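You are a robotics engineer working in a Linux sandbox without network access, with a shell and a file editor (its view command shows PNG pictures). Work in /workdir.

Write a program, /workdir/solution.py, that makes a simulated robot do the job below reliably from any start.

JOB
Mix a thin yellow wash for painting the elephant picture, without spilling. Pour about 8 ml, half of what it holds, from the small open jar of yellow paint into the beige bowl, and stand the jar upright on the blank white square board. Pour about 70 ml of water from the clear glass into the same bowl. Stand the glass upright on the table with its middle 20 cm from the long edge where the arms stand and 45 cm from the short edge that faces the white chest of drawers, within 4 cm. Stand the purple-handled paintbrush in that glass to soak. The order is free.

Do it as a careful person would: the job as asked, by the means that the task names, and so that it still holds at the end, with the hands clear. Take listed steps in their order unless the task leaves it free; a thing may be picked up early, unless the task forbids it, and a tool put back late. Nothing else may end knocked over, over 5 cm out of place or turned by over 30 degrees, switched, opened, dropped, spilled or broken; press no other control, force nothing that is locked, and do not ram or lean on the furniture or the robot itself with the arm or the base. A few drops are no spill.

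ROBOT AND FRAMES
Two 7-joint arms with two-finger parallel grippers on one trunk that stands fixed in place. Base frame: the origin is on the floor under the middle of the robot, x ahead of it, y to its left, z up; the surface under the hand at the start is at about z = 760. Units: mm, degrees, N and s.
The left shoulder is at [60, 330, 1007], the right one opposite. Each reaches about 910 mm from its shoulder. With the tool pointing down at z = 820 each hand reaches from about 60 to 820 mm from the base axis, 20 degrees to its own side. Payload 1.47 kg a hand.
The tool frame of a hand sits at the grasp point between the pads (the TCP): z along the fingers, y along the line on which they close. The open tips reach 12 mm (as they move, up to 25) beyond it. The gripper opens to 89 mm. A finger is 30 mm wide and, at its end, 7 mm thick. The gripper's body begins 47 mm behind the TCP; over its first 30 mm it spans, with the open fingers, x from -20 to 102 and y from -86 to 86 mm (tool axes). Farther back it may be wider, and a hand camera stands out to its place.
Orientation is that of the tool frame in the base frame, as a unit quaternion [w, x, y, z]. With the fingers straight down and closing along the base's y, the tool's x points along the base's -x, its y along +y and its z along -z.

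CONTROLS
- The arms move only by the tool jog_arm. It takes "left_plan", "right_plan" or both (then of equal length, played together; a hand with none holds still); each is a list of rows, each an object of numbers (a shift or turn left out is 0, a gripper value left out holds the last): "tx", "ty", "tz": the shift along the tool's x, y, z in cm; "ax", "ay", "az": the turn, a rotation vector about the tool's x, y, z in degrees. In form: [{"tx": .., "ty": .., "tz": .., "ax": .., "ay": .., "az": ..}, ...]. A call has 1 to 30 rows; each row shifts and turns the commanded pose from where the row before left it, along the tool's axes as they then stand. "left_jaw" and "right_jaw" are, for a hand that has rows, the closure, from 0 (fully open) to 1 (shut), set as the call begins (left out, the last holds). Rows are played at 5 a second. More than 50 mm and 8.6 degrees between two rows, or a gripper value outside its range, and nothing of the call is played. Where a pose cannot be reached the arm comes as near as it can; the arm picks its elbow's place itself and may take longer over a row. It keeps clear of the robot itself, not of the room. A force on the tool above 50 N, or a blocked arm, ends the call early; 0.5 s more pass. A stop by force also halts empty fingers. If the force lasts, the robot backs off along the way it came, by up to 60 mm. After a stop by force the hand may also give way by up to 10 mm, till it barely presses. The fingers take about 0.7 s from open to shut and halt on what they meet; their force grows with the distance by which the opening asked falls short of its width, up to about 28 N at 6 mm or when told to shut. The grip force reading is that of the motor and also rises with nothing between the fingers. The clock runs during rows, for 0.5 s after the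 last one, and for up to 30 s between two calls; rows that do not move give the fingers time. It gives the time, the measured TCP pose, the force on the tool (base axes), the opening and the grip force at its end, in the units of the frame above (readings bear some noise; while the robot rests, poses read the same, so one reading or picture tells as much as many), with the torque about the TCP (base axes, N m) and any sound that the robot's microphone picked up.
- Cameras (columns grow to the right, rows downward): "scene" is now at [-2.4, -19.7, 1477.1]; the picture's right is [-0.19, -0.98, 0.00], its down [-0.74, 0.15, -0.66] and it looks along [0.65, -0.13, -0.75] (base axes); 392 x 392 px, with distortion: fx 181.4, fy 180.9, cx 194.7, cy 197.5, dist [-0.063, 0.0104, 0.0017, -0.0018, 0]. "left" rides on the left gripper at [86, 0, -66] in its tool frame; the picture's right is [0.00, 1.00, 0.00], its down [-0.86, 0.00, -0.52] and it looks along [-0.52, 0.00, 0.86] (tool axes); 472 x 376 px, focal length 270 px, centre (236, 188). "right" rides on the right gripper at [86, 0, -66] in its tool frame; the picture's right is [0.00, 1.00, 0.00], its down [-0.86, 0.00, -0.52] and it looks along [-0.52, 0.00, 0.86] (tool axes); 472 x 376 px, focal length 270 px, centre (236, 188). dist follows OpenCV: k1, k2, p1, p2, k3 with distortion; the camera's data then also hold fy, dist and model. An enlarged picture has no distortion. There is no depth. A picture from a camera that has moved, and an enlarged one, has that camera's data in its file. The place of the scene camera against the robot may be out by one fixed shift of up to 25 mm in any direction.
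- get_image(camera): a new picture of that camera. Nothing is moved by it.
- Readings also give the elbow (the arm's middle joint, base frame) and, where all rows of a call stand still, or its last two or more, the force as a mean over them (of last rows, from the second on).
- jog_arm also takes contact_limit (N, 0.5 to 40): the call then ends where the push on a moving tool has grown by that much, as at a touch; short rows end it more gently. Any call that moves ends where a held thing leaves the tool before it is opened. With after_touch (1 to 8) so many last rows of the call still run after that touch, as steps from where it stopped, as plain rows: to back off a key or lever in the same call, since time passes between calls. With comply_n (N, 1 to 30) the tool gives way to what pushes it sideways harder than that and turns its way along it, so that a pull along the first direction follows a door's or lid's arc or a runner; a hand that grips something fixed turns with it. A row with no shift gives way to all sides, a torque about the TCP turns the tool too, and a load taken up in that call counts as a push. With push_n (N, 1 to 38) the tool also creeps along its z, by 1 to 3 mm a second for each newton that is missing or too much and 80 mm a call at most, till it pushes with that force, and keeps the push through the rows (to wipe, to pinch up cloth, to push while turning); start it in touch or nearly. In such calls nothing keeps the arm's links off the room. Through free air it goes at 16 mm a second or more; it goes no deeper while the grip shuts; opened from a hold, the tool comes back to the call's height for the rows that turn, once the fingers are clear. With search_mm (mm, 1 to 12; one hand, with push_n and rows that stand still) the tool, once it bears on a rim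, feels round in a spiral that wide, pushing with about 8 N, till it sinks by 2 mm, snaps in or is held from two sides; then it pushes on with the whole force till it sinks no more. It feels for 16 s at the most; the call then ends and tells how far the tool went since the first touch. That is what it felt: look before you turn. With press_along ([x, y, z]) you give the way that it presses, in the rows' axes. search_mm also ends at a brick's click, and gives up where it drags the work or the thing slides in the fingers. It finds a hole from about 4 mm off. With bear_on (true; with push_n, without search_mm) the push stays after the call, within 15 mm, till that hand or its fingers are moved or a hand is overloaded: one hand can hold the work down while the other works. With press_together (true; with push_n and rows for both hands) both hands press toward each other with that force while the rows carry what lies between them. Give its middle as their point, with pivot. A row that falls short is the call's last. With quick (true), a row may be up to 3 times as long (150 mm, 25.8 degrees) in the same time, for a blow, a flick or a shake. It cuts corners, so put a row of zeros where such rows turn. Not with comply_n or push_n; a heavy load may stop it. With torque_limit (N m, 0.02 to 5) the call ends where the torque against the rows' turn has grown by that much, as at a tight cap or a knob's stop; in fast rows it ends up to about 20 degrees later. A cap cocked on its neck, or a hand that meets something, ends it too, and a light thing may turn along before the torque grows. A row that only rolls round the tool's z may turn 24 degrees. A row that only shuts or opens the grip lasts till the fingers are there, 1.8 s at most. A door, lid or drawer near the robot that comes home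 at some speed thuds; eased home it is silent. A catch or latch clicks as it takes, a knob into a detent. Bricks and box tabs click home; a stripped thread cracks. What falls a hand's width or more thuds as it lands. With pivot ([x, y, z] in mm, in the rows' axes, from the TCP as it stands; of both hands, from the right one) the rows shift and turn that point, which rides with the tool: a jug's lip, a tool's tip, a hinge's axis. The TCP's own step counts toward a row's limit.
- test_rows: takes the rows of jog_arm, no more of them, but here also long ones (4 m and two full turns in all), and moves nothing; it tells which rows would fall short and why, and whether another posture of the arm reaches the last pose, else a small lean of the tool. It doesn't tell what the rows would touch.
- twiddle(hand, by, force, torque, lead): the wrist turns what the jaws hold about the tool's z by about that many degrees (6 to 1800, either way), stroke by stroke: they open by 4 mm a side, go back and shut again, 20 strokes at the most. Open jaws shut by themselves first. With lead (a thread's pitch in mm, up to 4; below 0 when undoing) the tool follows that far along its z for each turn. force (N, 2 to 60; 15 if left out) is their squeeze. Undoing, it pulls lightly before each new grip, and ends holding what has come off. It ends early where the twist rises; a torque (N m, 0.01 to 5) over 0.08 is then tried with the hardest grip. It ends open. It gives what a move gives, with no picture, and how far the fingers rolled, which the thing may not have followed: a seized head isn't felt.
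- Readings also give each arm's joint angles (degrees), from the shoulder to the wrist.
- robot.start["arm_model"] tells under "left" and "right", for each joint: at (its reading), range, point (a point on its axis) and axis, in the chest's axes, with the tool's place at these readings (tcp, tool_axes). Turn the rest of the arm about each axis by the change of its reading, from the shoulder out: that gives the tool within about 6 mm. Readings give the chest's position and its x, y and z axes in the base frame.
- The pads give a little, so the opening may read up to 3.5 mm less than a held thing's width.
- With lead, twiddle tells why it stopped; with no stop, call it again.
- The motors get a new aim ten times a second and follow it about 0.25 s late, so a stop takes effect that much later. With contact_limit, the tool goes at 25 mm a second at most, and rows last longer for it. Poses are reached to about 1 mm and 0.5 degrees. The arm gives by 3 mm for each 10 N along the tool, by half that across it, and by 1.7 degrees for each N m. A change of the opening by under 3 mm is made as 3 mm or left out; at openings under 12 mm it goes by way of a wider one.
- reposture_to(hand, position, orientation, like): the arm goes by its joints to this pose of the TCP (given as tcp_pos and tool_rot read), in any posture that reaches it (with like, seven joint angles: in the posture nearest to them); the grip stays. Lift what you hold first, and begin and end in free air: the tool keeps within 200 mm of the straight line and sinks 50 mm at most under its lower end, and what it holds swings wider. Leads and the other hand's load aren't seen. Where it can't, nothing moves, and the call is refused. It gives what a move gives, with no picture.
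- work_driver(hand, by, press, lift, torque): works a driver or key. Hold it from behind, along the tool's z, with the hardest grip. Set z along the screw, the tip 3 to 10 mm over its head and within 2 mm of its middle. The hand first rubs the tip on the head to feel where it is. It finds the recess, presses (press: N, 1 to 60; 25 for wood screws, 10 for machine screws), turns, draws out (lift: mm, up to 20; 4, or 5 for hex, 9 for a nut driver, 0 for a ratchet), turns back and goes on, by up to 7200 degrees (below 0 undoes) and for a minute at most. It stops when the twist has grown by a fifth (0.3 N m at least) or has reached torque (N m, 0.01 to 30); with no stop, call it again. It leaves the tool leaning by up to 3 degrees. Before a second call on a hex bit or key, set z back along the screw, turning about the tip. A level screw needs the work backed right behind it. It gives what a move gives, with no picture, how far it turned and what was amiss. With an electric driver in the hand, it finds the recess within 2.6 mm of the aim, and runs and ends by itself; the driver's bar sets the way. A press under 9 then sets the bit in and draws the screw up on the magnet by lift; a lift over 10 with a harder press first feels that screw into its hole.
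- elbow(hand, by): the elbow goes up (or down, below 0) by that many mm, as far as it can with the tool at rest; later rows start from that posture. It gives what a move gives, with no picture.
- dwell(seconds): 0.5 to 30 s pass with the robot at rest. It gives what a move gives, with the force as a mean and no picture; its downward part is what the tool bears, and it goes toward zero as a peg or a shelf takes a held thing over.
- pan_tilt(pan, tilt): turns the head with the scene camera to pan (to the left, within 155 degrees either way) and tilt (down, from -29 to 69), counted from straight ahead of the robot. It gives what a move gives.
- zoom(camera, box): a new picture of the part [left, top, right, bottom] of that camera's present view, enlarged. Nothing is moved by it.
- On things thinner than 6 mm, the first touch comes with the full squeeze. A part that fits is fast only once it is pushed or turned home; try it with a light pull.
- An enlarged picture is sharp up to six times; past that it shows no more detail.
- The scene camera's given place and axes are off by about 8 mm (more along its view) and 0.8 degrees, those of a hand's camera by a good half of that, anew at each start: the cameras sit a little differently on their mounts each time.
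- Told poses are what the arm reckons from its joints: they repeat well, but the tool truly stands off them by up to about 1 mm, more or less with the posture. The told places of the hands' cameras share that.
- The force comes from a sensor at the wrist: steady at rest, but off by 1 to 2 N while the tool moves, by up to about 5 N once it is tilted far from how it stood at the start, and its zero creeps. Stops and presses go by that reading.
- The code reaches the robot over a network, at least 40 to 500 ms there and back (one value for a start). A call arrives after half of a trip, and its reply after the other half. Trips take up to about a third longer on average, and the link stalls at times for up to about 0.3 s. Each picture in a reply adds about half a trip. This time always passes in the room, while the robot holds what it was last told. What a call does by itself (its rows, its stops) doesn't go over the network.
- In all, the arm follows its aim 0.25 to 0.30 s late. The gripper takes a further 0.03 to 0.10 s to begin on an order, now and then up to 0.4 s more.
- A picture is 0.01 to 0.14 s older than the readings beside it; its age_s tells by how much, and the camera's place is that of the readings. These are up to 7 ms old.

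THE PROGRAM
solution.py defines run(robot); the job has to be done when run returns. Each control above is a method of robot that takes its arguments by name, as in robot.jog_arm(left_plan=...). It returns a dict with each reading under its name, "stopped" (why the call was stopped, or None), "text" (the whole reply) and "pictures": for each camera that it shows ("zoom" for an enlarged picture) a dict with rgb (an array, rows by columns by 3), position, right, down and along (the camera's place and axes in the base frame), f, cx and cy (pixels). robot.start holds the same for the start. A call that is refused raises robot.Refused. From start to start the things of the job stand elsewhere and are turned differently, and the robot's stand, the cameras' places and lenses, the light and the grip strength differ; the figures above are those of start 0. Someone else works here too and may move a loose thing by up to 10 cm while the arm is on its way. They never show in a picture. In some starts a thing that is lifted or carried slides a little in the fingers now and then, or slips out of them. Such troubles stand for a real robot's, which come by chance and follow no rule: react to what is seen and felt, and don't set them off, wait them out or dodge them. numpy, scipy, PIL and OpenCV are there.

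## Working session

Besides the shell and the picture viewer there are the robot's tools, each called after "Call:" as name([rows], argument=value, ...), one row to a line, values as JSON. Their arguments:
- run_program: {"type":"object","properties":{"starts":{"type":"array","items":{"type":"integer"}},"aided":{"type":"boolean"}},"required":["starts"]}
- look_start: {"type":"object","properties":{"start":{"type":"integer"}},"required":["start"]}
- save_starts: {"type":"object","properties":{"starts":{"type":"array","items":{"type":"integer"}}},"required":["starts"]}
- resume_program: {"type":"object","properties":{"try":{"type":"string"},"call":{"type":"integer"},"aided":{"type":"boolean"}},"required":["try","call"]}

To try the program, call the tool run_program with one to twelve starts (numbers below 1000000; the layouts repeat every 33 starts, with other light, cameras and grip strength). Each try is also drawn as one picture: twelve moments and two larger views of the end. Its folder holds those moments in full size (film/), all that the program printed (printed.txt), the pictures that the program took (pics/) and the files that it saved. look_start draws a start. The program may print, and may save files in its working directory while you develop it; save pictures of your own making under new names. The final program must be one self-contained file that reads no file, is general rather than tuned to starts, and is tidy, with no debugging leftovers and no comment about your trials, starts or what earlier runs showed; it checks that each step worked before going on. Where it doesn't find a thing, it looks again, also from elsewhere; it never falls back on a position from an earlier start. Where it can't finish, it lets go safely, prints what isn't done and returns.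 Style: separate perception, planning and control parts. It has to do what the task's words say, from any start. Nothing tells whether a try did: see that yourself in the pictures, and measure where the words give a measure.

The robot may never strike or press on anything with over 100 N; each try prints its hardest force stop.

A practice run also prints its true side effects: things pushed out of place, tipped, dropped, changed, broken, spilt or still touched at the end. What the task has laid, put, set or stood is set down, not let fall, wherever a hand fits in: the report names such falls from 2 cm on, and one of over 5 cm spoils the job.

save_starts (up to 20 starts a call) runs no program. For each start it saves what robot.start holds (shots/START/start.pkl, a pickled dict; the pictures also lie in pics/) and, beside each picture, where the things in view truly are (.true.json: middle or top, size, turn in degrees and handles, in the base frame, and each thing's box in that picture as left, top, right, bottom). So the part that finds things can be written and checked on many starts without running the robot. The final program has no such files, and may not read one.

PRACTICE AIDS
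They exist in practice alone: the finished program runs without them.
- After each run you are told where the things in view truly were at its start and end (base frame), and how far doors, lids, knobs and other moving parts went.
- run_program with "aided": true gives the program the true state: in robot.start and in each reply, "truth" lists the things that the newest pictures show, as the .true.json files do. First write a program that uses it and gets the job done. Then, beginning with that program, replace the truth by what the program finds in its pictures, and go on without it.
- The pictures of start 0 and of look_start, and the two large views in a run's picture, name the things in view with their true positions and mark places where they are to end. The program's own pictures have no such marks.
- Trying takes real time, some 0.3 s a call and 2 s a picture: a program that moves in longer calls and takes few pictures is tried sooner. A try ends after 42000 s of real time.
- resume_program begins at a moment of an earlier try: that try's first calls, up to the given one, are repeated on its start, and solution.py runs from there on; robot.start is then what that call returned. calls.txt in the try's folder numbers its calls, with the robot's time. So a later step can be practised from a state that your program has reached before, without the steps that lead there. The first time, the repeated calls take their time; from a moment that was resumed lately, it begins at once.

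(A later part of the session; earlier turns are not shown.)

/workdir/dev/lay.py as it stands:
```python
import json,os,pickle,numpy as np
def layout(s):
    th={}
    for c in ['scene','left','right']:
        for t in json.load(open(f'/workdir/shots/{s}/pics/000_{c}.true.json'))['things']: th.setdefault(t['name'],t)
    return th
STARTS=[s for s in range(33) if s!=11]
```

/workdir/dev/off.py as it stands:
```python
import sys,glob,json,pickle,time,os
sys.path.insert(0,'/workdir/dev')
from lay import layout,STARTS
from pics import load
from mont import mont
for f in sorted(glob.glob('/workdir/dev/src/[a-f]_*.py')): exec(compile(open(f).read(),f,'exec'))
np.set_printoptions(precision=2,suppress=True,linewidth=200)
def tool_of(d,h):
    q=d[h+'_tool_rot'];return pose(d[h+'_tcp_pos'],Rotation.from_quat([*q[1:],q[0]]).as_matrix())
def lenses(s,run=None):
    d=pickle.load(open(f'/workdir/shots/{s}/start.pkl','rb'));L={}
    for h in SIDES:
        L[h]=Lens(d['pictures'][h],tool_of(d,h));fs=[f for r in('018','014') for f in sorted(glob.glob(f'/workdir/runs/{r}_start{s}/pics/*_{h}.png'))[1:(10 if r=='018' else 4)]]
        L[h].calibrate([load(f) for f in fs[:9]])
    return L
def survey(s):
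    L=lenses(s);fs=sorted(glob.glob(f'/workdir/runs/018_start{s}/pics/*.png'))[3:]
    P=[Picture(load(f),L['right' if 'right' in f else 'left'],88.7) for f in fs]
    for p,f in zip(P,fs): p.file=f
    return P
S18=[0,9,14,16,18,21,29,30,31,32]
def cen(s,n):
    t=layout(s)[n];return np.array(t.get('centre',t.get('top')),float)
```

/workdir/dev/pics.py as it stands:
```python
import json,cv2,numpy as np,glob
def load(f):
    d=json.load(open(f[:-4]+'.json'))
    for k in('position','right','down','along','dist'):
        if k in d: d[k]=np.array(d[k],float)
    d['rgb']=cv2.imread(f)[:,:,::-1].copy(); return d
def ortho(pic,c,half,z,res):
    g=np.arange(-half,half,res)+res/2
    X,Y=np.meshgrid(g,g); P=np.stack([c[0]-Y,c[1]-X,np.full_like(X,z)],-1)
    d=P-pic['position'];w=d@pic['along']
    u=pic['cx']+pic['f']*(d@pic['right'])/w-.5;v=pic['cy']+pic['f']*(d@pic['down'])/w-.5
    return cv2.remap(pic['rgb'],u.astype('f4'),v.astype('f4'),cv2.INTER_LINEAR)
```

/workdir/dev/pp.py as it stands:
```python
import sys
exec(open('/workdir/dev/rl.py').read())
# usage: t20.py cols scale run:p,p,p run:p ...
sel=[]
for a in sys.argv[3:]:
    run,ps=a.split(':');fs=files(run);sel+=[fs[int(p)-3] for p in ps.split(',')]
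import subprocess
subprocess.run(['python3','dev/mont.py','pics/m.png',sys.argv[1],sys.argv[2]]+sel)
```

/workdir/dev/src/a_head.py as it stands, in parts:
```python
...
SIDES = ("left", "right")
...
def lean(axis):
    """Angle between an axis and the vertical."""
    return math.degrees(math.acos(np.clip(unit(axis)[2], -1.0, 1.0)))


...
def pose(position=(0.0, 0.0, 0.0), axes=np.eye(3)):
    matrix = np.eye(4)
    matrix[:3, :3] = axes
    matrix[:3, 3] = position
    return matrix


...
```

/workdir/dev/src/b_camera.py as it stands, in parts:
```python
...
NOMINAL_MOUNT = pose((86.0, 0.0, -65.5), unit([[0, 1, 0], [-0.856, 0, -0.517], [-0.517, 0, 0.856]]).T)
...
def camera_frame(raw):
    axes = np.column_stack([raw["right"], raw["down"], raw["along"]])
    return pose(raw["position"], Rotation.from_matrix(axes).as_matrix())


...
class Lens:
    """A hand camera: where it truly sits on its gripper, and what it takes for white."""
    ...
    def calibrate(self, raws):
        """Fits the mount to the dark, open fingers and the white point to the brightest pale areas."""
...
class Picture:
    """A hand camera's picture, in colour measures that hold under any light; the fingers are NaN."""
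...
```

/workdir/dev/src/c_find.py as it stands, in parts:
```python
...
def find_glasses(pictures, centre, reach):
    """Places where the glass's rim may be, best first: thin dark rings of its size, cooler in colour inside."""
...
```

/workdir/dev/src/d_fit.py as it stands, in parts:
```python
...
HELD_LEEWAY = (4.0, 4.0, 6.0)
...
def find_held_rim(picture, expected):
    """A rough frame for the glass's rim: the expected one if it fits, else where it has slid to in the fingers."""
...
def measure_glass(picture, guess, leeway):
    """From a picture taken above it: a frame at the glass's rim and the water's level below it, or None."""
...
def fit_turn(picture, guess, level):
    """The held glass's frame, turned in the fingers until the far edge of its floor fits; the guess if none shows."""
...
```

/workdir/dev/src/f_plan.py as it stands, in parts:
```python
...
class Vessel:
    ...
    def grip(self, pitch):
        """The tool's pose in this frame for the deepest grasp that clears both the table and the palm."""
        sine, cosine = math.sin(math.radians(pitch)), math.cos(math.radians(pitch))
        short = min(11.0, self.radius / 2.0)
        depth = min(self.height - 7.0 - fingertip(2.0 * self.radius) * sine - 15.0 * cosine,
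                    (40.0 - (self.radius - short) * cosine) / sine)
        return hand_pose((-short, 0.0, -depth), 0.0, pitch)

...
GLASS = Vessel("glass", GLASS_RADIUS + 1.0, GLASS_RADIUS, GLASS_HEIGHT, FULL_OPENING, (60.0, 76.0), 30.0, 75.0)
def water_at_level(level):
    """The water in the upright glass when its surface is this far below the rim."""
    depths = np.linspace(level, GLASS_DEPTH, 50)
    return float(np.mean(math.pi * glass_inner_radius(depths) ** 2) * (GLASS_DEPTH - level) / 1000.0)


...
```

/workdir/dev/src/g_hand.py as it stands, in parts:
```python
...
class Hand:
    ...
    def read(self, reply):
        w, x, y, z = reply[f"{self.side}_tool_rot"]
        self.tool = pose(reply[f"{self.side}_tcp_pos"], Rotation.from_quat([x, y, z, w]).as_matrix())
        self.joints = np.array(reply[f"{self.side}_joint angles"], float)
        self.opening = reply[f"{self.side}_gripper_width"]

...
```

View /workdir/runs/030_start1023/film.png

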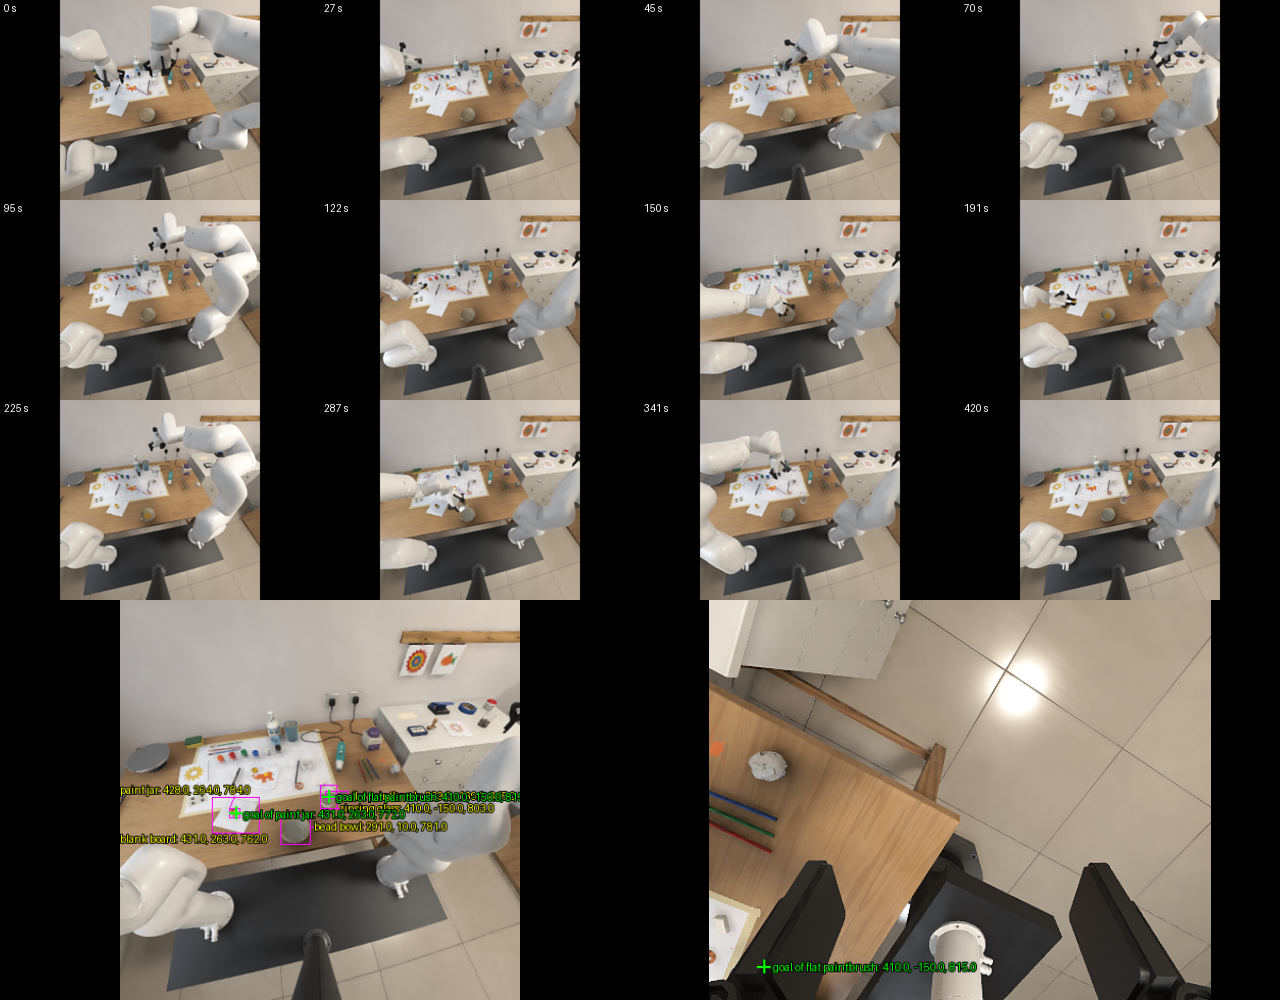

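```bash
cd /workdir; head -5 runs/030_start1021/calls.txt | cut -c1-300; echo; awk '{print $2,$3,$4}' runs/030_start1021/calls.txt | head -0; wc -l runs/030_start1021/calls.txt; grep -n "reposture" runs/030_start1021/calls.txt | cut -c1-240 | sed -n 1,200p
```

```text
1 3.8 s reposture_to
2 9.8 s reposture_to
3 9.9 s get_image
4 11.6 s jog_arm
5 11.7 s get_image

503 runs/030_start1021/calls.txt
1:1 3.8 s reposture_to
2:2 9.8 s reposture_to
8:8 15.7 s reposture_to
15:15 24.3 s reposture_to
22:22 34.0 s reposture_to
24:24 39.6 s reposture_to
30:30 46.5 s reposture_to
36:36 52.9 s reposture_to
43:43 62.3 s reposture_to
50:50 73.2 s reposture_to
57:57 81.7 s reposture_to
63:63 91.3 s reposture_to
65:65 105.3 s reposture_to
67:67 108.7 s reposture_to
69:69 113.3 s reposture_to
72:72 131.1 s reposture_to
109:109 229.0 s reposture_to
111:111 230.3 s reposture_to
117:117 235.7 s reposture_to
119:119 236.9 s reposture_to
121:121 241.8 s reposture_to
122:122 245.1 s reposture_to
125:125 255.8 s reposture_to
156:156 334.1 s reposture_to
157:157 337.3 s reposture_to
159:159 338.5 s reposture_to
161:161 343.4 s reposture_to
163:163 347.9 s reposture_to
165:165 351.6 s reposture_to
166:166 353.7 s reposture_to
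168:168 358.3 s reposture_to
190:190 410.5 s reposture_to
191:191 413.8 s reposture_to
197:197 419.8 s reposture_to
203:203 426.9 s reposture_to
210:210 436.3 s reposture_to
212:212 441.9 s reposture_to
219:219 450.2 s reposture_to
225:225 455.8 s reposture_to
231:231 463.0 s reposture_to
237:237 472.4 s reposture_to
243:243 479.6 s reposture_to
249:249 499.3 s reposture_to
251:251 503.7 s reposture_to
252:252 506.9 s reposture_to
254:254 508.1 s reposture_to
256:256 513.0 s reposture_to
257:257 516.1 s reposture_to
260:260 519.4 s reposture_to
263:263 522.7 s reposture_to
265:265 526.1 s reposture_to
267:267 529.5 s reposture_to
269:269 534.2 s reposture_to
291:291 586.4 s reposture_to
292:292 589.7 s reposture_to
298:298 595.6 s reposture_to
304:304 602.7 s reposture_to
310:310 610.4 s reposture_to
312:312 616.0 s reposture_to
318:318 622.9 s reposture_to
324:324 628.5 s reposture_to
330:330 635.6 s reposture_to
336:336 645.1 s reposture_to
342:342 652.2 s reposture_to
348:348 670.4 s reposture_to
350:350 674.7 s reposture_to
351:351 677.9 s reposture_to
353:353 679.1 s reposture_to
356:356 685.2 s reposture_to
357:357 688.3 s reposture_to
359:359 689.8 s reposture_to
362:362 692.7 s reposture_to
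364:364 696.2 s reposture_to
365:365 699.1 s reposture_to
367:367 704.5 s reposture_to
388:388 755.3 s reposture_to
389:389 758.8 s reposture_to
395:395 764.8 s reposture_to
401:401 772.0 s reposture_to
407:407 778.9 s reposture_to
409:409 783.7 s reposture_to
416:416 792.0 s reposture_to
422:422 797.8 s reposture_to
428:428 804.9 s reposture_to
434:434 814.4 s reposture_to
440:440 821.5 s reposture_to
447:447 841.6 s reposture_to
449:449 845.7 s reposture_to
451:451 850.4 s reposture_to
453:453 851.6 s reposture_to
455:455 856.3 s reposture_to
456:456 859.4 s reposture_to
458:458 861.1 s reposture_to
460:460 862.8 s reposture_to
462:462 866.2 s reposture_to
463:463 868.2 s reposture_to
465:465 872.8 s reposture_to
477:477 900.6 s reposture_to
479:479 905.8 s reposture_to
486:486 925.3 s reposture_to
489:489 935.1 s reposture_to
491:491 936.3 s reposture_to
493:493 940.9 s reposture_to
495:495 945.5 s reposture_to
498:498 948.4 s reposture_to
500:500 949.9 s reposture_to
502:502 953.1 s reposture_to
```

```bash
cd /workdir; ls runs/030_start1023/pics | tr '\n' ' '; echo; sed -n 95,175p runs/030_start1023/calls.txt | cut -c1-200
```

```text
000_left.json 000_left.png 000_right.json 000_right.png 000_scene.json 000_scene.png 004_left.json 004_left.png 006_left.json 006_left.png 008_left.json 008_left.png 011_left.json 011_left.png 013_left.json 013_left.png 015_left.json 015_left.png 019_left.json 019_left.png 021_left.json 021_left.png 023_left.json 023_left.png 029_right.json 029_right.png 032_right.json 032_right.png 034_right.json 034_right.png 036_right.json 036_right.png 039_right.json 039_right.png 041_right.json 041_right.png 043_right.json 043_right.png 046_right.json 046_right.png 048_right.json 048_right.png 051_right.json 051_right.png 053_right.json 053_right.png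 055_right.json 055_right.png 059_right.json 059_right.png 061_right.json 061_right.png 064_right.json 064_right.png 066_right.json 066_right.png 068_right.json 068_right.png 071_right.json 071_right.png 074_right.json 074_right.png 078_zoom.json 078_zoom.png 085_zoom.json 085_zoom.png 091_zoom.json 091_zoom.png 104_zoom.json 104_zoom.png 105_left.json 105_left.png 109_left.json 109_left.png 114_left.json 114_left.png 119_left.json 119_left.png 124_left.json 124_left.png 135_zoom.json 135_zoom.png 138_left.json 138_left.png 143_zoom.json 143_zoom.png 151_zoom.json 151_zoom.png 163_left.json 163_left.png 164_left.json 164_left.png 166_left.json 166_left.png 172_left.json 172_left.png 175_left.json 175_left.png 185_zoom.json 185_zoom.png 187_left.json 187_left.png 190_zoom.json 190_zoom.png 193_zoom.json 193_zoom.png 199_zoom.json 199_zoom.png 211_zoom.json 211_zoom.png 223_zoom.json 223_zoom.png 226_left.json 226_left.png 230_zoom.json 230_zoom.png 232_zoom.json 232_zoom.png 234_zoom.json 234_zoom.png 
95 174.8 s jog_arm
96 174.9 s get_image
97 180.7 s jog_arm
98 180.9 s test_rows
99 185.9 s jog_arm
100 186.0 s get_image
101 190.8 s jog_arm
102 193.0 s jog_arm
103 197.4 s jog_arm
104 199.6 s jog_arm
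105 203.2 s jog_arm
106 205.7 s jog_arm
107 208.1 s jog_arm
108 213.8 s reposture_to
109 213.9 s zoom
110 215.6 s reposture_to
111 215.7 s get_image
112 220.1 s reposture_to
113 223.1 s reposture_to
114 225.2 s jog_arm
115 225.3 s zoom
116 237.5 s reposture_to
117 239.7 s jog_arm
118 243.1 s reposture_to
119 245.2 s jog_arm
120 245.3 s test_rows
121 248.1 s jog_arm
122 248.1 s zoom
123 250.0 s jog_arm
124 256.0 s jog_arm
125 258.2 s jog_arm
126 260.8 s jog_arm
127 261.2 s test_rows
128 262.8 s jog_arm
129 267.1 s jog_arm
130 271.3 s jog_arm
131 272.9 s jog_arm
132 272.9 s get_image
133 273.5 s get_image
134 279.4 s jog_arm
135 279.5 s get_image
136 281.4 s jog_arm
137 286.8 s jog_arm
138 292.6 s jog_arm
139 294.1 s dwell
140 294.2 s get_image
141 294.9 s test_rows
142 298.5 s jog_arm
143 298.5 s get_image
144 302.5 s jog_arm
145 304.7 s jog_arm
146 309.1 s jog_arm
147 311.3 s jog_arm
148 314.9 s jog_arm
149 317.2 s jog_arm
150 322.5 s reposture_to
151 322.6 s zoom
152 323.6 s reposture_to
153 323.6 s get_image
154 328.3 s reposture_to
155 331.3 s reposture_to
156 331.4 s zoom
157 334.9 s reposture_to
158 337.4 s reposture_to
159 337.5 s zoom
160 340.6 s reposture_to
161 340.7 s test_rows
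162 343.4 s jog_arm
163 347.0 s jog_arm
164 347.1 s zoom
165 348.6 s jog_arm
166 350.2 s jog_arm
167 354.6 s jog_arm
168 356.0 s jog_arm
169 358.2 s jog_arm
170 361.0 s jog_arm
171 364.8 s jog_arm
172 366.7 s reposture_to
173 368.9 s jog_arm
174 372.2 s reposture_to
175 372.2 s zoom
```

```bash
cd /workdir; cat dev/mont.py; P=runs/030_start1023/pics; python3 dev/mont.py pics/m.png 3 1.0 $P/143_zoom.png $P/151_zoom.png $P/163_left.png $P/166_left.png $P/172_left.png $P/175_left.png $P/190_zoom.png $P/193_zoom.png $P/232_zoom.png; cat $P/172_left.json; cat dev/rl.py; cat dev/src/z_dev.py
```

```text
import sys,cv2,numpy as np,os
def mont(files,out,cols=3,scale=1.0,labels=None):
    ims=[]
    for i,f in enumerate(files):
        im=cv2.imread(f) if isinstance(f,str) else f
        if scale!=1: im=cv2.resize(im,None,fx=scale,fy=scale,interpolation=cv2.INTER_CUBIC if scale>1 else cv2.INTER_AREA)
        else: im=im.copy()
        lab=labels[i] if labels else (os.path.basename(f)[:-4] if isinstance(f,str) else str(i))
        cv2.putText(im,lab,(4,14),0,0.45,(0,0,255),1,cv2.LINE_AA)
        ims.append(im)
    H=max(i.shape[0] for i in ims); W=max(i.shape[1] for i in ims)
    rows=(len(ims)+cols-1)//cols
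    M=np.zeros((rows*H,cols*W,3),np.uint8)
    for k,im in enumerate(ims):
        r,c=divmod(k,cols); M[r*H:r*H+im.shape[0],c*W:c*W+im.shape[1]]=im
    cv2.imwrite(out,M)
if __name__=='__main__':
    mont(sys.argv[4:],sys.argv[1],int(sys.argv[2]),float(sys.argv[3]))
{"position": [414.5, 140.9, 985.0], "right": [-0.7235, 0.6904, 0.0003], "down": [0.6025, 0.6316, -0.4879], "along": [-0.337, -0.3528, -0.8729], "f": 270.2, "cx": 236.0, "cy": 188.0, "age_s": 0.051}exec(open('/workdir/dev/off.py').read())
import re
def state(run):
    st=pickle.load(open(f'/workdir/runs/{run}/state.pkl','rb'));L={}
    for h in SIDES:
        L[h]=Lens.__new__(Lens);vars(L[h]).update(st['lenses'][h])
    return st,L
def files(run): return sorted(glob.glob(f'/workdir/runs/{run}/pics/*.png'),key=lambda f:int(os.path.basename(f).split('_')[0]))[3:]
def pic(run,p,side=None,w=88.7):
    """p = the log's p-number of the picture"""
    f=files(run)[p-3];side=side or ('left' if 'left' in os.path.basename(f) else 'right')
    P=Picture(load(f),state(run)[1][side],w);P.file=f;return P
def show_colour(c):
    l,r,y=(np.nan_to_num(c[...,i]) for i in range(3));g=l+y/3-r/2
    return (np.exp(np.dstack([l-2*y/3,g,g+r]))-12).clip(0,255).astype('uint8')


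# ---- DEV ONLY ----
import time as _time, traceback as _tb, json as _json, pickle as _pickle, sys as _sys
_LOG, _MOV = open("log.txt", "w"), open("moves.txt", "w")
_T = {"clock": 0.0, "truth": {}, "pics": 2, "calls": 0}
_NAMES = dict(jar='paint jar', glass='rinsing glass', bowl='bead bowl', board='blank board', brush='flat paintbrush')
np.set_printoptions(precision=1, suppress=True, linewidth=220)


def _fmt(v):
    if isinstance(v, np.ndarray):
        return f"{v[:3, 3]}z{np.round(v[:3, 2], 2).tolist()}" if v.shape == (4, 4) else str(v) if v.size < 10 else f"array{v.shape}"
    if isinstance(v, float): return f"{v:.2f}"
    if isinstance(v, Hand): return v.side
    if isinstance(v, Vessel): return v.name
    if isinstance(v, Plan): return f"Plan(cost {v.cost:.1f} yaws {[round(l.yaw) for l in v.legs]} pitch {90 - lean(-v.legs[0].poses[0][:3, 2]) if v.legs else 0:.0f} q6 {abs(v.track[:, 5]).min():.0f})"
    if isinstance(v, (tuple, list)): return "(" + ", ".join(map(_fmt, v[:5])) + ")"
    if isinstance(v, (str, int, bool, type(None), dict)): return str(v)
    return type(v).__name__


def _log(*a):
    print(f"[{_T['clock']:6.1f} c{_T['calls']} p{_T['pics']}]", *a, file=_LOG, flush=True)


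class _Robot:
    def __init__(self, robot):
        self._r, self.start, self.Refused = robot, robot.start, robot.Refused

    def __getattr__(self, name):
        def call(**kw):
            _T["calls"] += 1
            try: r = getattr(self._r, name)(**kw)
            except self.Refused as e:
                _log("  REFUSED", name, {k: np.round(v, 2).tolist() if k != "hand" else v for k, v in kw.items() if "plan" not in k}, e)
                _T["calls"] -= 1
                raise
            side = kw.get("hand") or ("left" if "left_plan" in kw else "right" if "right_plan" in kw else None)
            if side and "left_tcp_pos" in r:
                print(_T["calls"], r["clock"], name, side, r[side + "_tcp_pos"], np.round(r[side + "_joint angles"]), r[side + "_gripper_width"], r[side + "_force"],
                      r["text"].split("\n")[0][:200] if "short" in r["text"] else "", file=_MOV, flush=True)
            _T["clock"] = r.get("clock", _T["clock"])
            _T["pics"] += len(r.get("pictures") or {})
            for t in r.get("truth") or []:
                if t["name"] != "paint jar" or t is [u for u in r["truth"] if u["name"] == "paint jar"][0] and (
                        "paint jar" not in _T["truth"] or t["size"] == _T["truth"]["paint jar"]["size"]): _T["truth"][t["name"]] = t
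            if name == "test_rows" and "every row" not in r["text"]: _log("  TEST", r["text"][:400].replace("\n", " | "))
            if r.get("stopped"): _log("  STOP", name, r["stopped"][-90:])
            return r
        return call


def _watch(owner, name):
    old = owner[name] if isinstance(owner, dict) else getattr(owner, name)

    def new(*a, **k):
        args = a if isinstance(owner, dict) else a[1:]
        try:
            r = old(*a, **k)
        except Exception as e:
            _log(name, _fmt(args), "RAISED", repr(e))
            if not isinstance(e, Trouble) and name in ("do_paint", "do_water", "do_brush", "survey", "locate"): _tb.print_exc(file=_LOG)
            raise
        extra = ""
        for x in args:
            key = x.name if isinstance(x, Vessel) else x
            if isinstance(key, str) and _NAMES.get(key) in _T["truth"]:
                t = _T["truth"][_NAMES[key]]
                extra = f" | true {t.get('centre', t.get('top'))} tilt {t.get('tilt')}"
            if isinstance(x, Hand) and x.load: extra += f" w {x.opening} hold {_fmt(x.load.hold)}"
        _log(name, _fmt(args), "->", _fmt(r), extra)
        return r
    if isinstance(owner, dict): owner[name] = new
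    else: setattr(owner, name, new)


for _o, _ns in ((Scout, "survey measure locate"), (Hand, "reaches note_slide"), (Job, "do_paint do_water do_brush choose way_on pick_up check_hold look_ahead bring_to_bowl pour_paint pour_water set_down pick_up_brush stand_brush paint_is_done water_is_done brush_is_done make_safe"),
                (globals(), "measure_paint fit_turn measure_glass measure_jar tilt_that_leaves find_table_corner measure_held_brush measure_standing_brush free_grips")):
    for _n in _ns.split():
        if isinstance(_o, dict) and _n in _o or hasattr(_o, _n): _watch(_o, _n)


def run(robot):
    t0 = _time.process_time()
    job = Job(_Robot(robot))
    try:
        print("undone", job.run())
    except Exception:
        _tb.print_exc(file=_LOG); _LOG.flush()
        print("CRASH", _tb.format_exc()[-120:])
    _pickle.dump(dict(places=job.room.places, clutter=job.room.clutter, goal=job.room.glass_goal,
                      lenses={h.side: vars(h.lens) for h in job.hands}), open("state.pkl", "wb"))
    print(f"paint {job.paint:.1f} water {job.water:.0f} clock {_T['clock']:.0f} calls {_T['calls']} pics {_T['pics']} cpu {_time.process_time() - t0:.0f}")
```

View /workdir/pics/m.png

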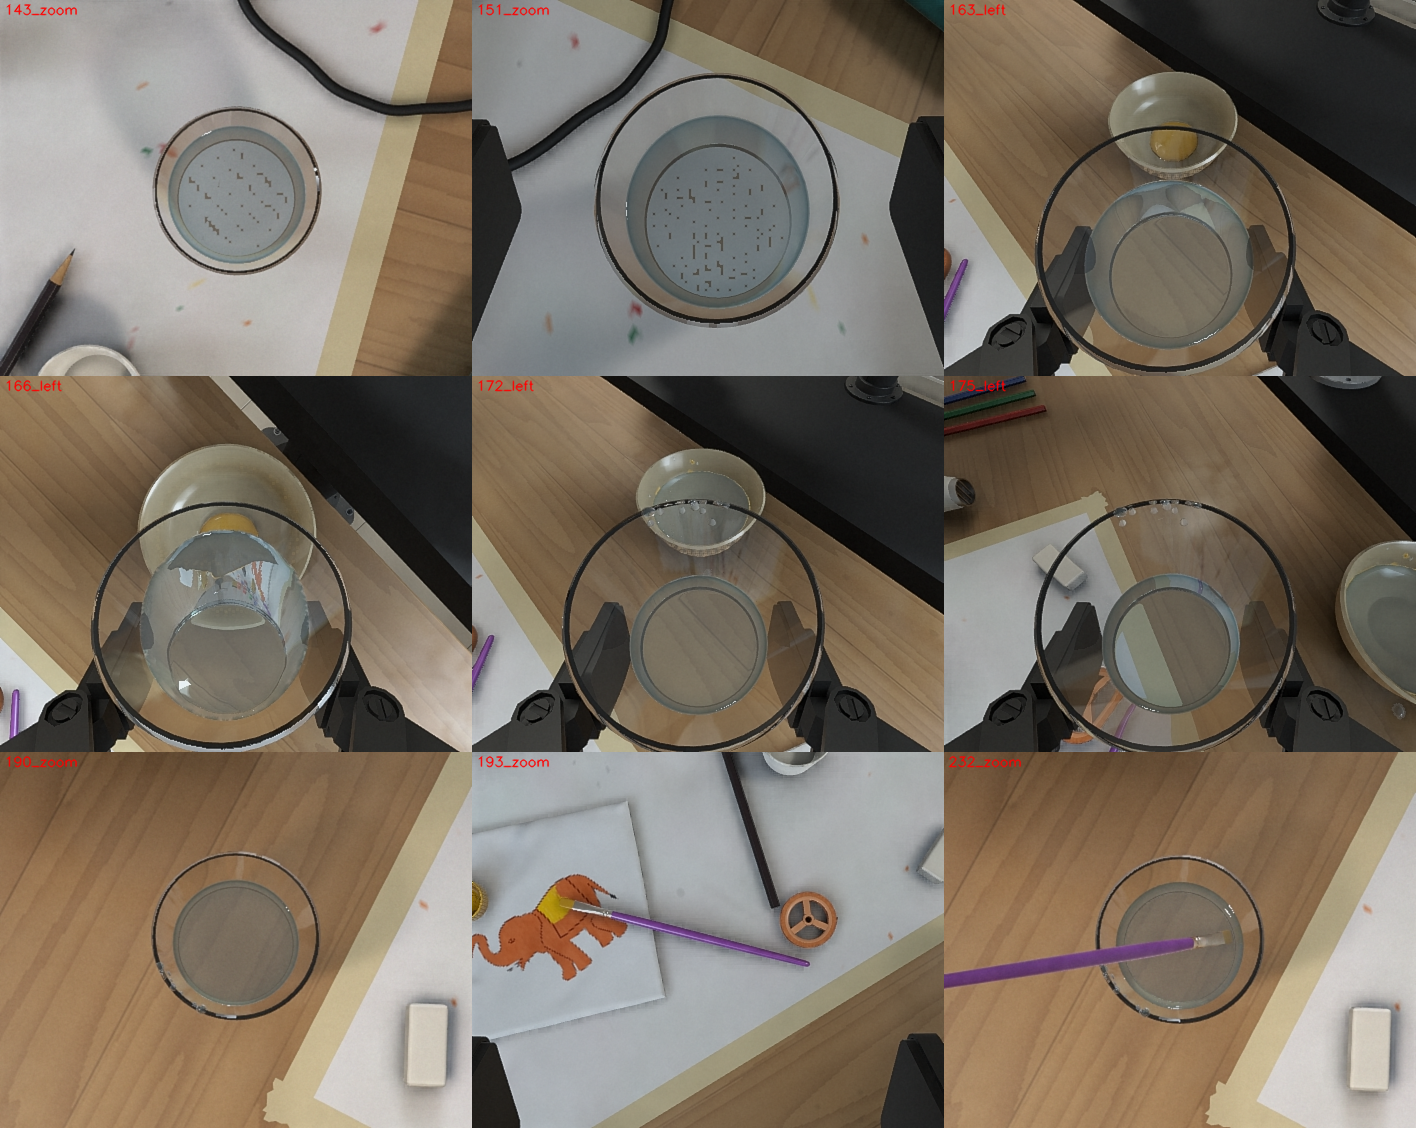

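```bash
cd /workdir; cat dev/off.py; cat > dev/t40.py <<'EOF'
"""re-measure the glass's water in all pictures of a final (log-free) run"""
exec(open('/workdir/dev/off.py').read())
import sys
def allpics(run): return sorted(glob.glob(f'/workdir/runs/{run}/pics/*.png'),key=lambda f:int(os.path.basename(f).split('_')[0]))[3:]
def lenses(run):
    L={}
    for h in SIDES:
        raws=[load(f) for f in allpics(run) if h in os.path.basename(f)][:9 if h=='left' else 18]
        l=Lens(raws[0],camera_frame(raws[0])@np.linalg.inv(NOMINAL_MOUNT));l.calibrate(raws);L[h]=l
    return L
if __name__=='__main__':
    run='030_start1023';L=lenses(run);D=f'/workdir/runs/{run}/pics/'
    for f,place in (('143_zoom',(765,-136,845)),('151_zoom',(765,-136,845)),('190_zoom',(410,-150,845)),('230_zoom',(410,-150,845))):
        for h in SIDES:
            P=Picture(load(D+f+'.png'),L[h],88.7)
            g=find_glasses([P],np.array(place,float),45.)
            r=measure_glass(P,pose(g[0]),(6,6,3)) if g else None
            print(f,h,None if r is None else (r[0][:3,3].round(1),round(lean(r[0][:3,2]),1),round(r[1],1),round(water_at_level(r[1]),1)))
    for f in ('163_left','166_left','172_left','175_left'):
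        P=Picture(load(D+f+'.png'),L['left'],68)
        pitch=90-lean(-P.tool[:3,2]);print(f,'pitch',round(pitch,1),P.tool[:3,3].round(1))
        if f=='163_left': hold=GLASS.grip(round(pitch/5)*5)
        E=P.tool@np.linalg.inv(hold);rim=find_held_rim(P,E);r=measure_glass(P,rim,HELD_LEEWAY)
        lev=r[1] if r else 30
        t=fit_turn(P,rim,lev);c=np.linalg.inv(E)@t
        print('   ',None if r is None else (round(lean(r[0][:3,2]),1),round(r[1],1),round(water_at_level(r[1]),1)),'slide',c[:3,3].round(1),'turn',round(math.degrees(math.atan2(c[0,2],c[2,2])),1))
EOF
python3 dev/t40.py
```

```text
import sys,glob,json,pickle,time,os
sys.path.insert(0,'/workdir/dev')
from lay import layout,STARTS
from pics import load
from mont import mont
for f in sorted(glob.glob('/workdir/dev/src/[a-f]_*.py')): exec(compile(open(f).read(),f,'exec'))
np.set_printoptions(precision=2,suppress=True,linewidth=200)
def tool_of(d,h):
    q=d[h+'_tool_rot'];return pose(d[h+'_tcp_pos'],Rotation.from_quat([*q[1:],q[0]]).as_matrix())
def lenses(s,run=None):
    d=pickle.load(open(f'/workdir/shots/{s}/start.pkl','rb'));L={}
    for h in SIDES:
        L[h]=Lens(d['pictures'][h],tool_of(d,h));fs=[f for r in('018','014') for f in sorted(glob.glob(f'/workdir/runs/{r}_start{s}/pics/*_{h}.png'))[1:(10 if r=='018' else 4)]]
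        L[h].calibrate([load(f) for f in fs[:9]])
    return L
def survey(s):
    L=lenses(s);fs=sorted(glob.glob(f'/workdir/runs/018_start{s}/pics/*.png'))[3:]
    P=[Picture(load(f),L['right' if 'right' in f else 'left'],88.7) for f in fs]
    for p,f in zip(P,fs): p.file=f
    return P
S18=[0,9,14,16,18,21,29,30,31,32]
def cen(s,n):
    t=layout(s)[n];return np.array(t.get('centre',t.get('top')),float)
143_zoom left (array([ 763. , -139.5,  850.6]), 0.3, 34.0, 122.8)
143_zoom right (array([ 765.5, -133.9,  844.7]), 0.6, 32.3, 128.3)
151_zoom left (array([ 766.1, -135.5,  845.1]), 1.4, 31.5, 130.7)
151_zoom right (array([ 771.1, -138.7,  840.6]), 1.5, 31.5, 130.7)
190_zoom left (array([ 414. , -149.8,  851.5]), 1.2, 53.0, 64.6)
190_zoom right (array([ 407.9, -148.6,  845.5]), 1.5, 54.0, 61.7)
230_zoom left (array([ 414. , -149.7,  851.8]), 1.0, 48.8, 77.2)
230_zoom right (array([ 408. , -148.5,  845.6]), 1.9, 50.3, 72.7)
163_left pitch 30.0 [404.8 130.5 878.9]
    (1.6, 33.0, 125.9) slide [0.5 0.2 0.1] turn -0.5
166_left pitch 59.9 [330.1  52.6 878.4]
    (36.1, 67.1, 24.3) slide [0.8 0.1 0.4] turn 1.0
172_left pitch 29.7 [404.6 130.5 877.9]
    (3.7, 52.0, 67.4) slide [-0.5  0.2  0.8] turn -3.0
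175_left pitch 33.0 [464.2 -27.9 867.7]
    (0.4, 52.5, 66.1) slide [-0.2  0.3  0.6] turn -3.0
```

```bash
cd /workdir; cat dev/perturb.py; sed -n 163,191p runs/030_start1021/calls.txt | tr '\n' ';'; echo; sed -n 463,503p runs/030_start1021/calls.txt | tr '\n' ';'; echo; python3 - <<'EOF'
import glob,os,json
fs=sorted(glob.glob('/workdir/runs/030_start1021/pics/*.json'),key=lambda f:int(os.path.basename(f).split('_')[0]))
for f in fs:
    n=int(os.path.basename(f).split('_')[0])
    if 180<n<235 or n>540: print(os.path.basename(f),json.load(open(f))['position'],json.load(open(f))['right'])
EOF
cat dev/resume.py
```

```text
_rng = np.random.default_rng(int(abs(hash(str(_time.time_ns()))) % 10 ** 6))
_once = set()
def _shift(job, name, size=90.0):
    room = job.room
    rel = Relief(room.points((name,)), 24.0)
    for _ in range(200):
        d = size * heading(_rng.uniform(0, 360)); p = room.places[name] + d
        if p[0] > 300 and rel.heights[rel.cells(circle(p, UP, 55.0))].max() < TABLE + 20: break
    room.places[name] = p
    _log("PERTURB", name, d)
    return d
def _first(key):
    new = key not in _once; _once.add(key); return new
_cg = Job.choose_grasp
def _choose_grasp(self, vessel, frame, to_pour):
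    if _first(vessel.name):
        frame[:3, 3] += _shift(self, vessel.name, 80.0)
        _shift(self, "bowl")
        if vessel is JAR: _shift(self, "board")
    return _cg(self, vessel, frame, to_pour)
Job.choose_grasp = _choose_grasp
_sb = Job.stand_brush
def _stand_brush(self, hand):
    if _first("stand"): _shift(self, "glass", 70.0)
    return _sb(self, hand)
Job.stand_brush = _stand_brush
_lo = Scout.locate
def _locate(self, name):
    frame = _lo(self, name)
    if name == "brush" and _first("brush"):
        d = 70.0 * heading(_rng.uniform(0, 360)); frame = moved(frame, d); self.room.places[name] = self.room.places[name] + d; _log("PERTURB brush", d)
    return frame
Scout.locate = _locate
FLOW_LAG = -1.0
163 347.9 s reposture_to;164 348.0 s zoom;165 351.6 s reposture_to;166 353.7 s reposture_to;167 353.8 s zoom;168 358.3 s reposture_to;169 358.4 s test_rows;170 361.1 s jog_arm;171 364.7 s jog_arm;172 364.9 s zoom;173 366.4 s jog_arm;174 368.2 s jog_arm;175 372.7 s jog_arm;176 374.1 s jog_arm;177 376.6 s jog_arm;178 379.4 s jog_arm;179 383.4 s jog_arm;180 383.5 s test_rows;181 385.0 s jog_arm;182 386.5 s jog_arm;183 390.1 s jog_arm;184 394.6 s jog_arm;185 396.5 s jog_arm;186 398.1 s jog_arm;187 400.3 s jog_arm;188 403.8 s jog_arm;189 406.2 s jog_arm;190 410.5 s reposture_to;191 413.8 s reposture_to;
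463 868.2 s reposture_to;464 868.3 s zoom;465 872.8 s reposture_to;466 872.9 s test_rows;467 875.6 s jog_arm;468 879.3 s jog_arm;469 879.4 s zoom;470 880.9 s jog_arm;471 882.6 s jog_arm;472 887.0 s jog_arm;473 888.5 s jog_arm;474 890.7 s jog_arm;475 893.6 s jog_arm;476 897.5 s jog_arm;477 900.6 s reposture_to;478 902.8 s jog_arm;479 905.8 s reposture_to;480 905.9 s zoom;481 907.5 s jog_arm;482 910.1 s jog_arm;483 916.6 s jog_arm;484 918.9 s jog_arm;485 922.1 s jog_arm;486 925.3 s reposture_to;487 927.2 s jog_arm;488 929.6 s jog_arm;489 935.1 s reposture_to;490 935.2 s zoom;491 936.3 s reposture_to;492 936.4 s get_image;493 940.9 s reposture_to;494 942.4 s jog_arm;495 945.5 s reposture_to;496 947.0 s jog_arm;497 947.0 s zoom;498 948.4 s reposture_to;499 948.5 s zoom;500 949.9 s reposture_to;501 949.9 s zoom;502 953.1 s reposture_to;503 954.6 s jog_arm;
190_zoom.json [401.4, 377.1, 1157.3] [0.9772, 0.2123, -0.0015]
192_left.json [398.9, 376.8, 1124.5] [0.977, 0.2129, -0.0015]
197_zoom.json [468.8, -224.2, 1203.5] [0.9511, 0.309, -0.0003]
200_zoom.json [588.2, 280.9, 1123.7] [-0.0875, -0.9961, -0.0031]
206_zoom.json [508.2, 289.9, 896.2] [0.103, 0.9947, -0.0017]
229_left.json [288.9, 327.5, 1210.4] [1.0, -0.0001, 0.0012]
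231_left.json [289.4, 387.8, 1210.5] [1.0, 0.0004, 0.0002]
233_left.json [228.3, 327.0, 1210.1] [1.0, 0.0005, 0.0004]
544_zoom.json [400.6, 377.6, 1157.2] [0.977, 0.2132, 0.002]
546_left.json [398.2, 376.5, 1124.5] [0.977, 0.2132, 0.0011]
551_zoom.json [468.1, -224.8, 1204.3] [0.9523, 0.3052, 0.0014]
553_zoom.json [468.1, -224.8, 1204.3] [0.9523, 0.3052, 0.0013]
555_zoom.json [468.1, -224.8, 1204.3] [0.9523, 0.3052, 0.0013]
"""usage: resume.py run_dir start expfile  -> solution.py with state embedded; expfile defines exp(job, robot)"""
import sys,pickle,base64,zlib,glob
run,s,exp=sys.argv[1:4]
st=pickle.load(open(f'/workdir/shots/{s}/start.pkl','rb'))
for p in st['pictures'].values(): p['rgb']=p['rgb']*0
state=pickle.load(open(f'/workdir/runs/{run}/state.pkl','rb'))
blob=base64.b64encode(zlib.compress(pickle.dumps((st,state)))).decode()
src=''.join(open(f).read() for f in sorted(glob.glob('/workdir/dev/src/[a-z]_*.py')))
src+=f'''
_BLOB="{blob}"
{open(exp).read()}
def run(robot):
    import base64,zlib
    st,state=_pickle.loads(zlib.decompress(base64.b64decode(_BLOB)))
    r=_Robot(robot);r.start=st
    job=Job(r)
    reply=r.dwell(seconds=0.5)
    for h in job.hands:
        vars(h.lens).update(state['lenses'][h.side]);h.read(reply)
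    job.room.places,job.room.clutter,job.room.glass_goal=state['places'],state['clutter'],state['goal']
    try: exp(job,r)
    except Exception:
        _tb.print_exc(file=_LOG);_LOG.flush();print("CRASH",_tb.format_exc()[-400:])
'''
open('/workdir/solution.py','w').write(src)
```

```bash
cd /workdir; for r in runs/029_*; do echo $r; grep -E "measure_glass|tilt_that_leaves|pour_water" $r/log.txt | awk '{print}' | grep -E "tilt_that|pour_water" | cut -c1-90 | tr '\n' ';' ; echo; cat $r/printed.txt | tail -1; done; cat dev/wet.py; cat dev/cal.py
```

```text
runs/029_start10
[ 364.4 c165 p59] tilt_that_leaves (59.07) -> 61.75 ;[ 364.4 c165 p59] tilt_that_leaves (129.07) -> 44.19 ;[ 380.5 c170 p60] tilt_that_leaves (74.25) -> 57.80 ;[ 391.8 c176 p63] tilt_that_leaves (59.07) -> 61.75 ;[ 391.8 c176 p63] tilt_that_leaves (73.49) -> 57.99 ;[ 408.4 c181 p64] pour_water (right) -> None  w 66.9 hold [-11.5   0.  -37.7]z[0.88, 0.0, ;
paint 7.8 water 70 clock 831 calls 367 pics 114 cpu 68
runs/029_start25
[ 327.8 c168 p59] tilt_that_leaves (56.69) -> 62.40 ;[ 327.8 c168 p59] tilt_that_leaves (126.69) -> 44.86 ;[ 342.6 c173 p60] tilt_that_leaves (74.24) -> 57.80 ;[ 350.3 c178 p63] tilt_that_leaves (56.69) -> 62.40 ;[ 350.3 c178 p63] tilt_that_leaves (74.24) -> 57.80 ;[ 365.8 c183 p64] pour_water (right) -> None  w 68.3 hold [-11.    0.  -37.6]z[0.87, 0.0, ;
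paint 7.5 water 75 clock 713 calls 362 pics 114 cpu 66
runs/029_start26
[ 333.7 c167 p59] tilt_that_leaves (62.30) -> 60.88 ;[ 333.7 c167 p59] tilt_that_leaves (132.30) -> 43.25 ;[ 348.6 c172 p60] tilt_that_leaves (77.21) -> 57.06 ;[ 358.4 c178 p63] tilt_that_leaves (62.30) -> 60.88 ;[ 358.4 c178 p63] tilt_that_leaves (76.46) -> 57.25 ;[ 374.1 c183 p64] pour_water (right) -> None  w 66.7 hold [-17.2   0.  -36.6]z[0.85, 0.0, ;
paint 7.1 water 77 clock 741 calls 358 pics 114 cpu 69
runs/029_start27
[ 361.2 c181 p59] tilt_that_leaves (57.52) -> 62.17 ;[ 361.2 c181 p59] tilt_that_leaves (127.52) -> 44.63 ;[ 375.8 c186 p60] tilt_that_leaves (72.01) -> 58.36 ;[ 385.8 c193 p63] tilt_that_leaves (57.52) -> 62.17 ;[ 385.8 c193 p63] tilt_that_leaves (73.50) -> 57.99 ;[ 400.9 c198 p64] pour_water (left) -> None  w 68.5 hold [-11.    0.  -34.7]z[0.82, 0.0, -;
paint 7.7 water 71 clock 758 calls 380 pics 114 cpu 76
runs/029_start28
[ 341.9 c170 p59] tilt_that_leaves (60.70) -> 61.31 ;[ 341.9 c170 p59] tilt_that_leaves (130.70) -> 43.71 ;[ 357.2 c175 p60] tilt_that_leaves (76.49) -> 57.24 ;[ 368.3 c182 p63] tilt_that_leaves (60.70) -> 61.31 ;[ 368.3 c182 p63] tilt_that_leaves (76.49) -> 57.24 ;[ 384.3 c187 p64] pour_water (right) -> None  w 68.3 hold [-11.    0.  -37.6]z[0.87, 0.0, ;
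paint 8.0 water 72 clock 749 calls 364 pics 114 cpu 68
runs/029_start8
[ 310.0 c167 p59] tilt_that_leaves (56.71) -> 62.40 ;[ 310.0 c167 p59] tilt_that_leaves (126.71) -> 44.86 ;[ 324.5 c172 p60] tilt_that_leaves (74.24) -> 57.80 ;[ 333.4 c178 p63] tilt_that_leaves (56.71) -> 62.40 ;[ 333.4 c178 p63] tilt_that_leaves (73.49) -> 57.99 ;[ 348.6 c183 p64] pour_water (right) -> None  w 67.6 hold [-11.    0.  -37.6]z[0.87, 0.0, ;
paint 8.4 water 76 clock 710 calls 374 pics 114 cpu 65
"""montage of the first picture after the water pour, per start of a run"""
import sys,glob,re,subprocess
sel=[]
for d in sorted(glob.glob(f'/workdir/runs/{sys.argv[1]}_start*/log.txt')):
    ps=[re.search(r' p(\d+)\]',l)[1] for l in open(d) if '] pour_water' in l]
    if ps: sel.append(d.split('/')[-2]+':'+ps[-1])
print(sel)
subprocess.run(['python3','dev/pp.py','4','1.0']+sel)

def run(robot):
    job = Job(_Robot(robot))
    job.scout.survey()
    room = job.room
    room.clutter = np.vstack([room.clutter, circle(room.places["bowl"], UP, 60.0)])
    spots = [np.array([x, y, 801.0]) for x in (330.0, 380.0, 430.0) for y in np.arange(-150.0, 200.0, 25.0)]
    room.places["bowl"] = max(spots, key=lambda p: min(apart(p, q) for q in (room.places["bowl"], room.glass_goal, room.places["board"])))
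    globals()["find_bowl"] = lambda pictures, centre, reach: centre
    job.do_water()
    before = job.water
    job.scout.locate("glass")
    print(f"first {job.first_water:.1f} in hand {before:.1f} hover left {room.water:.1f}")
```

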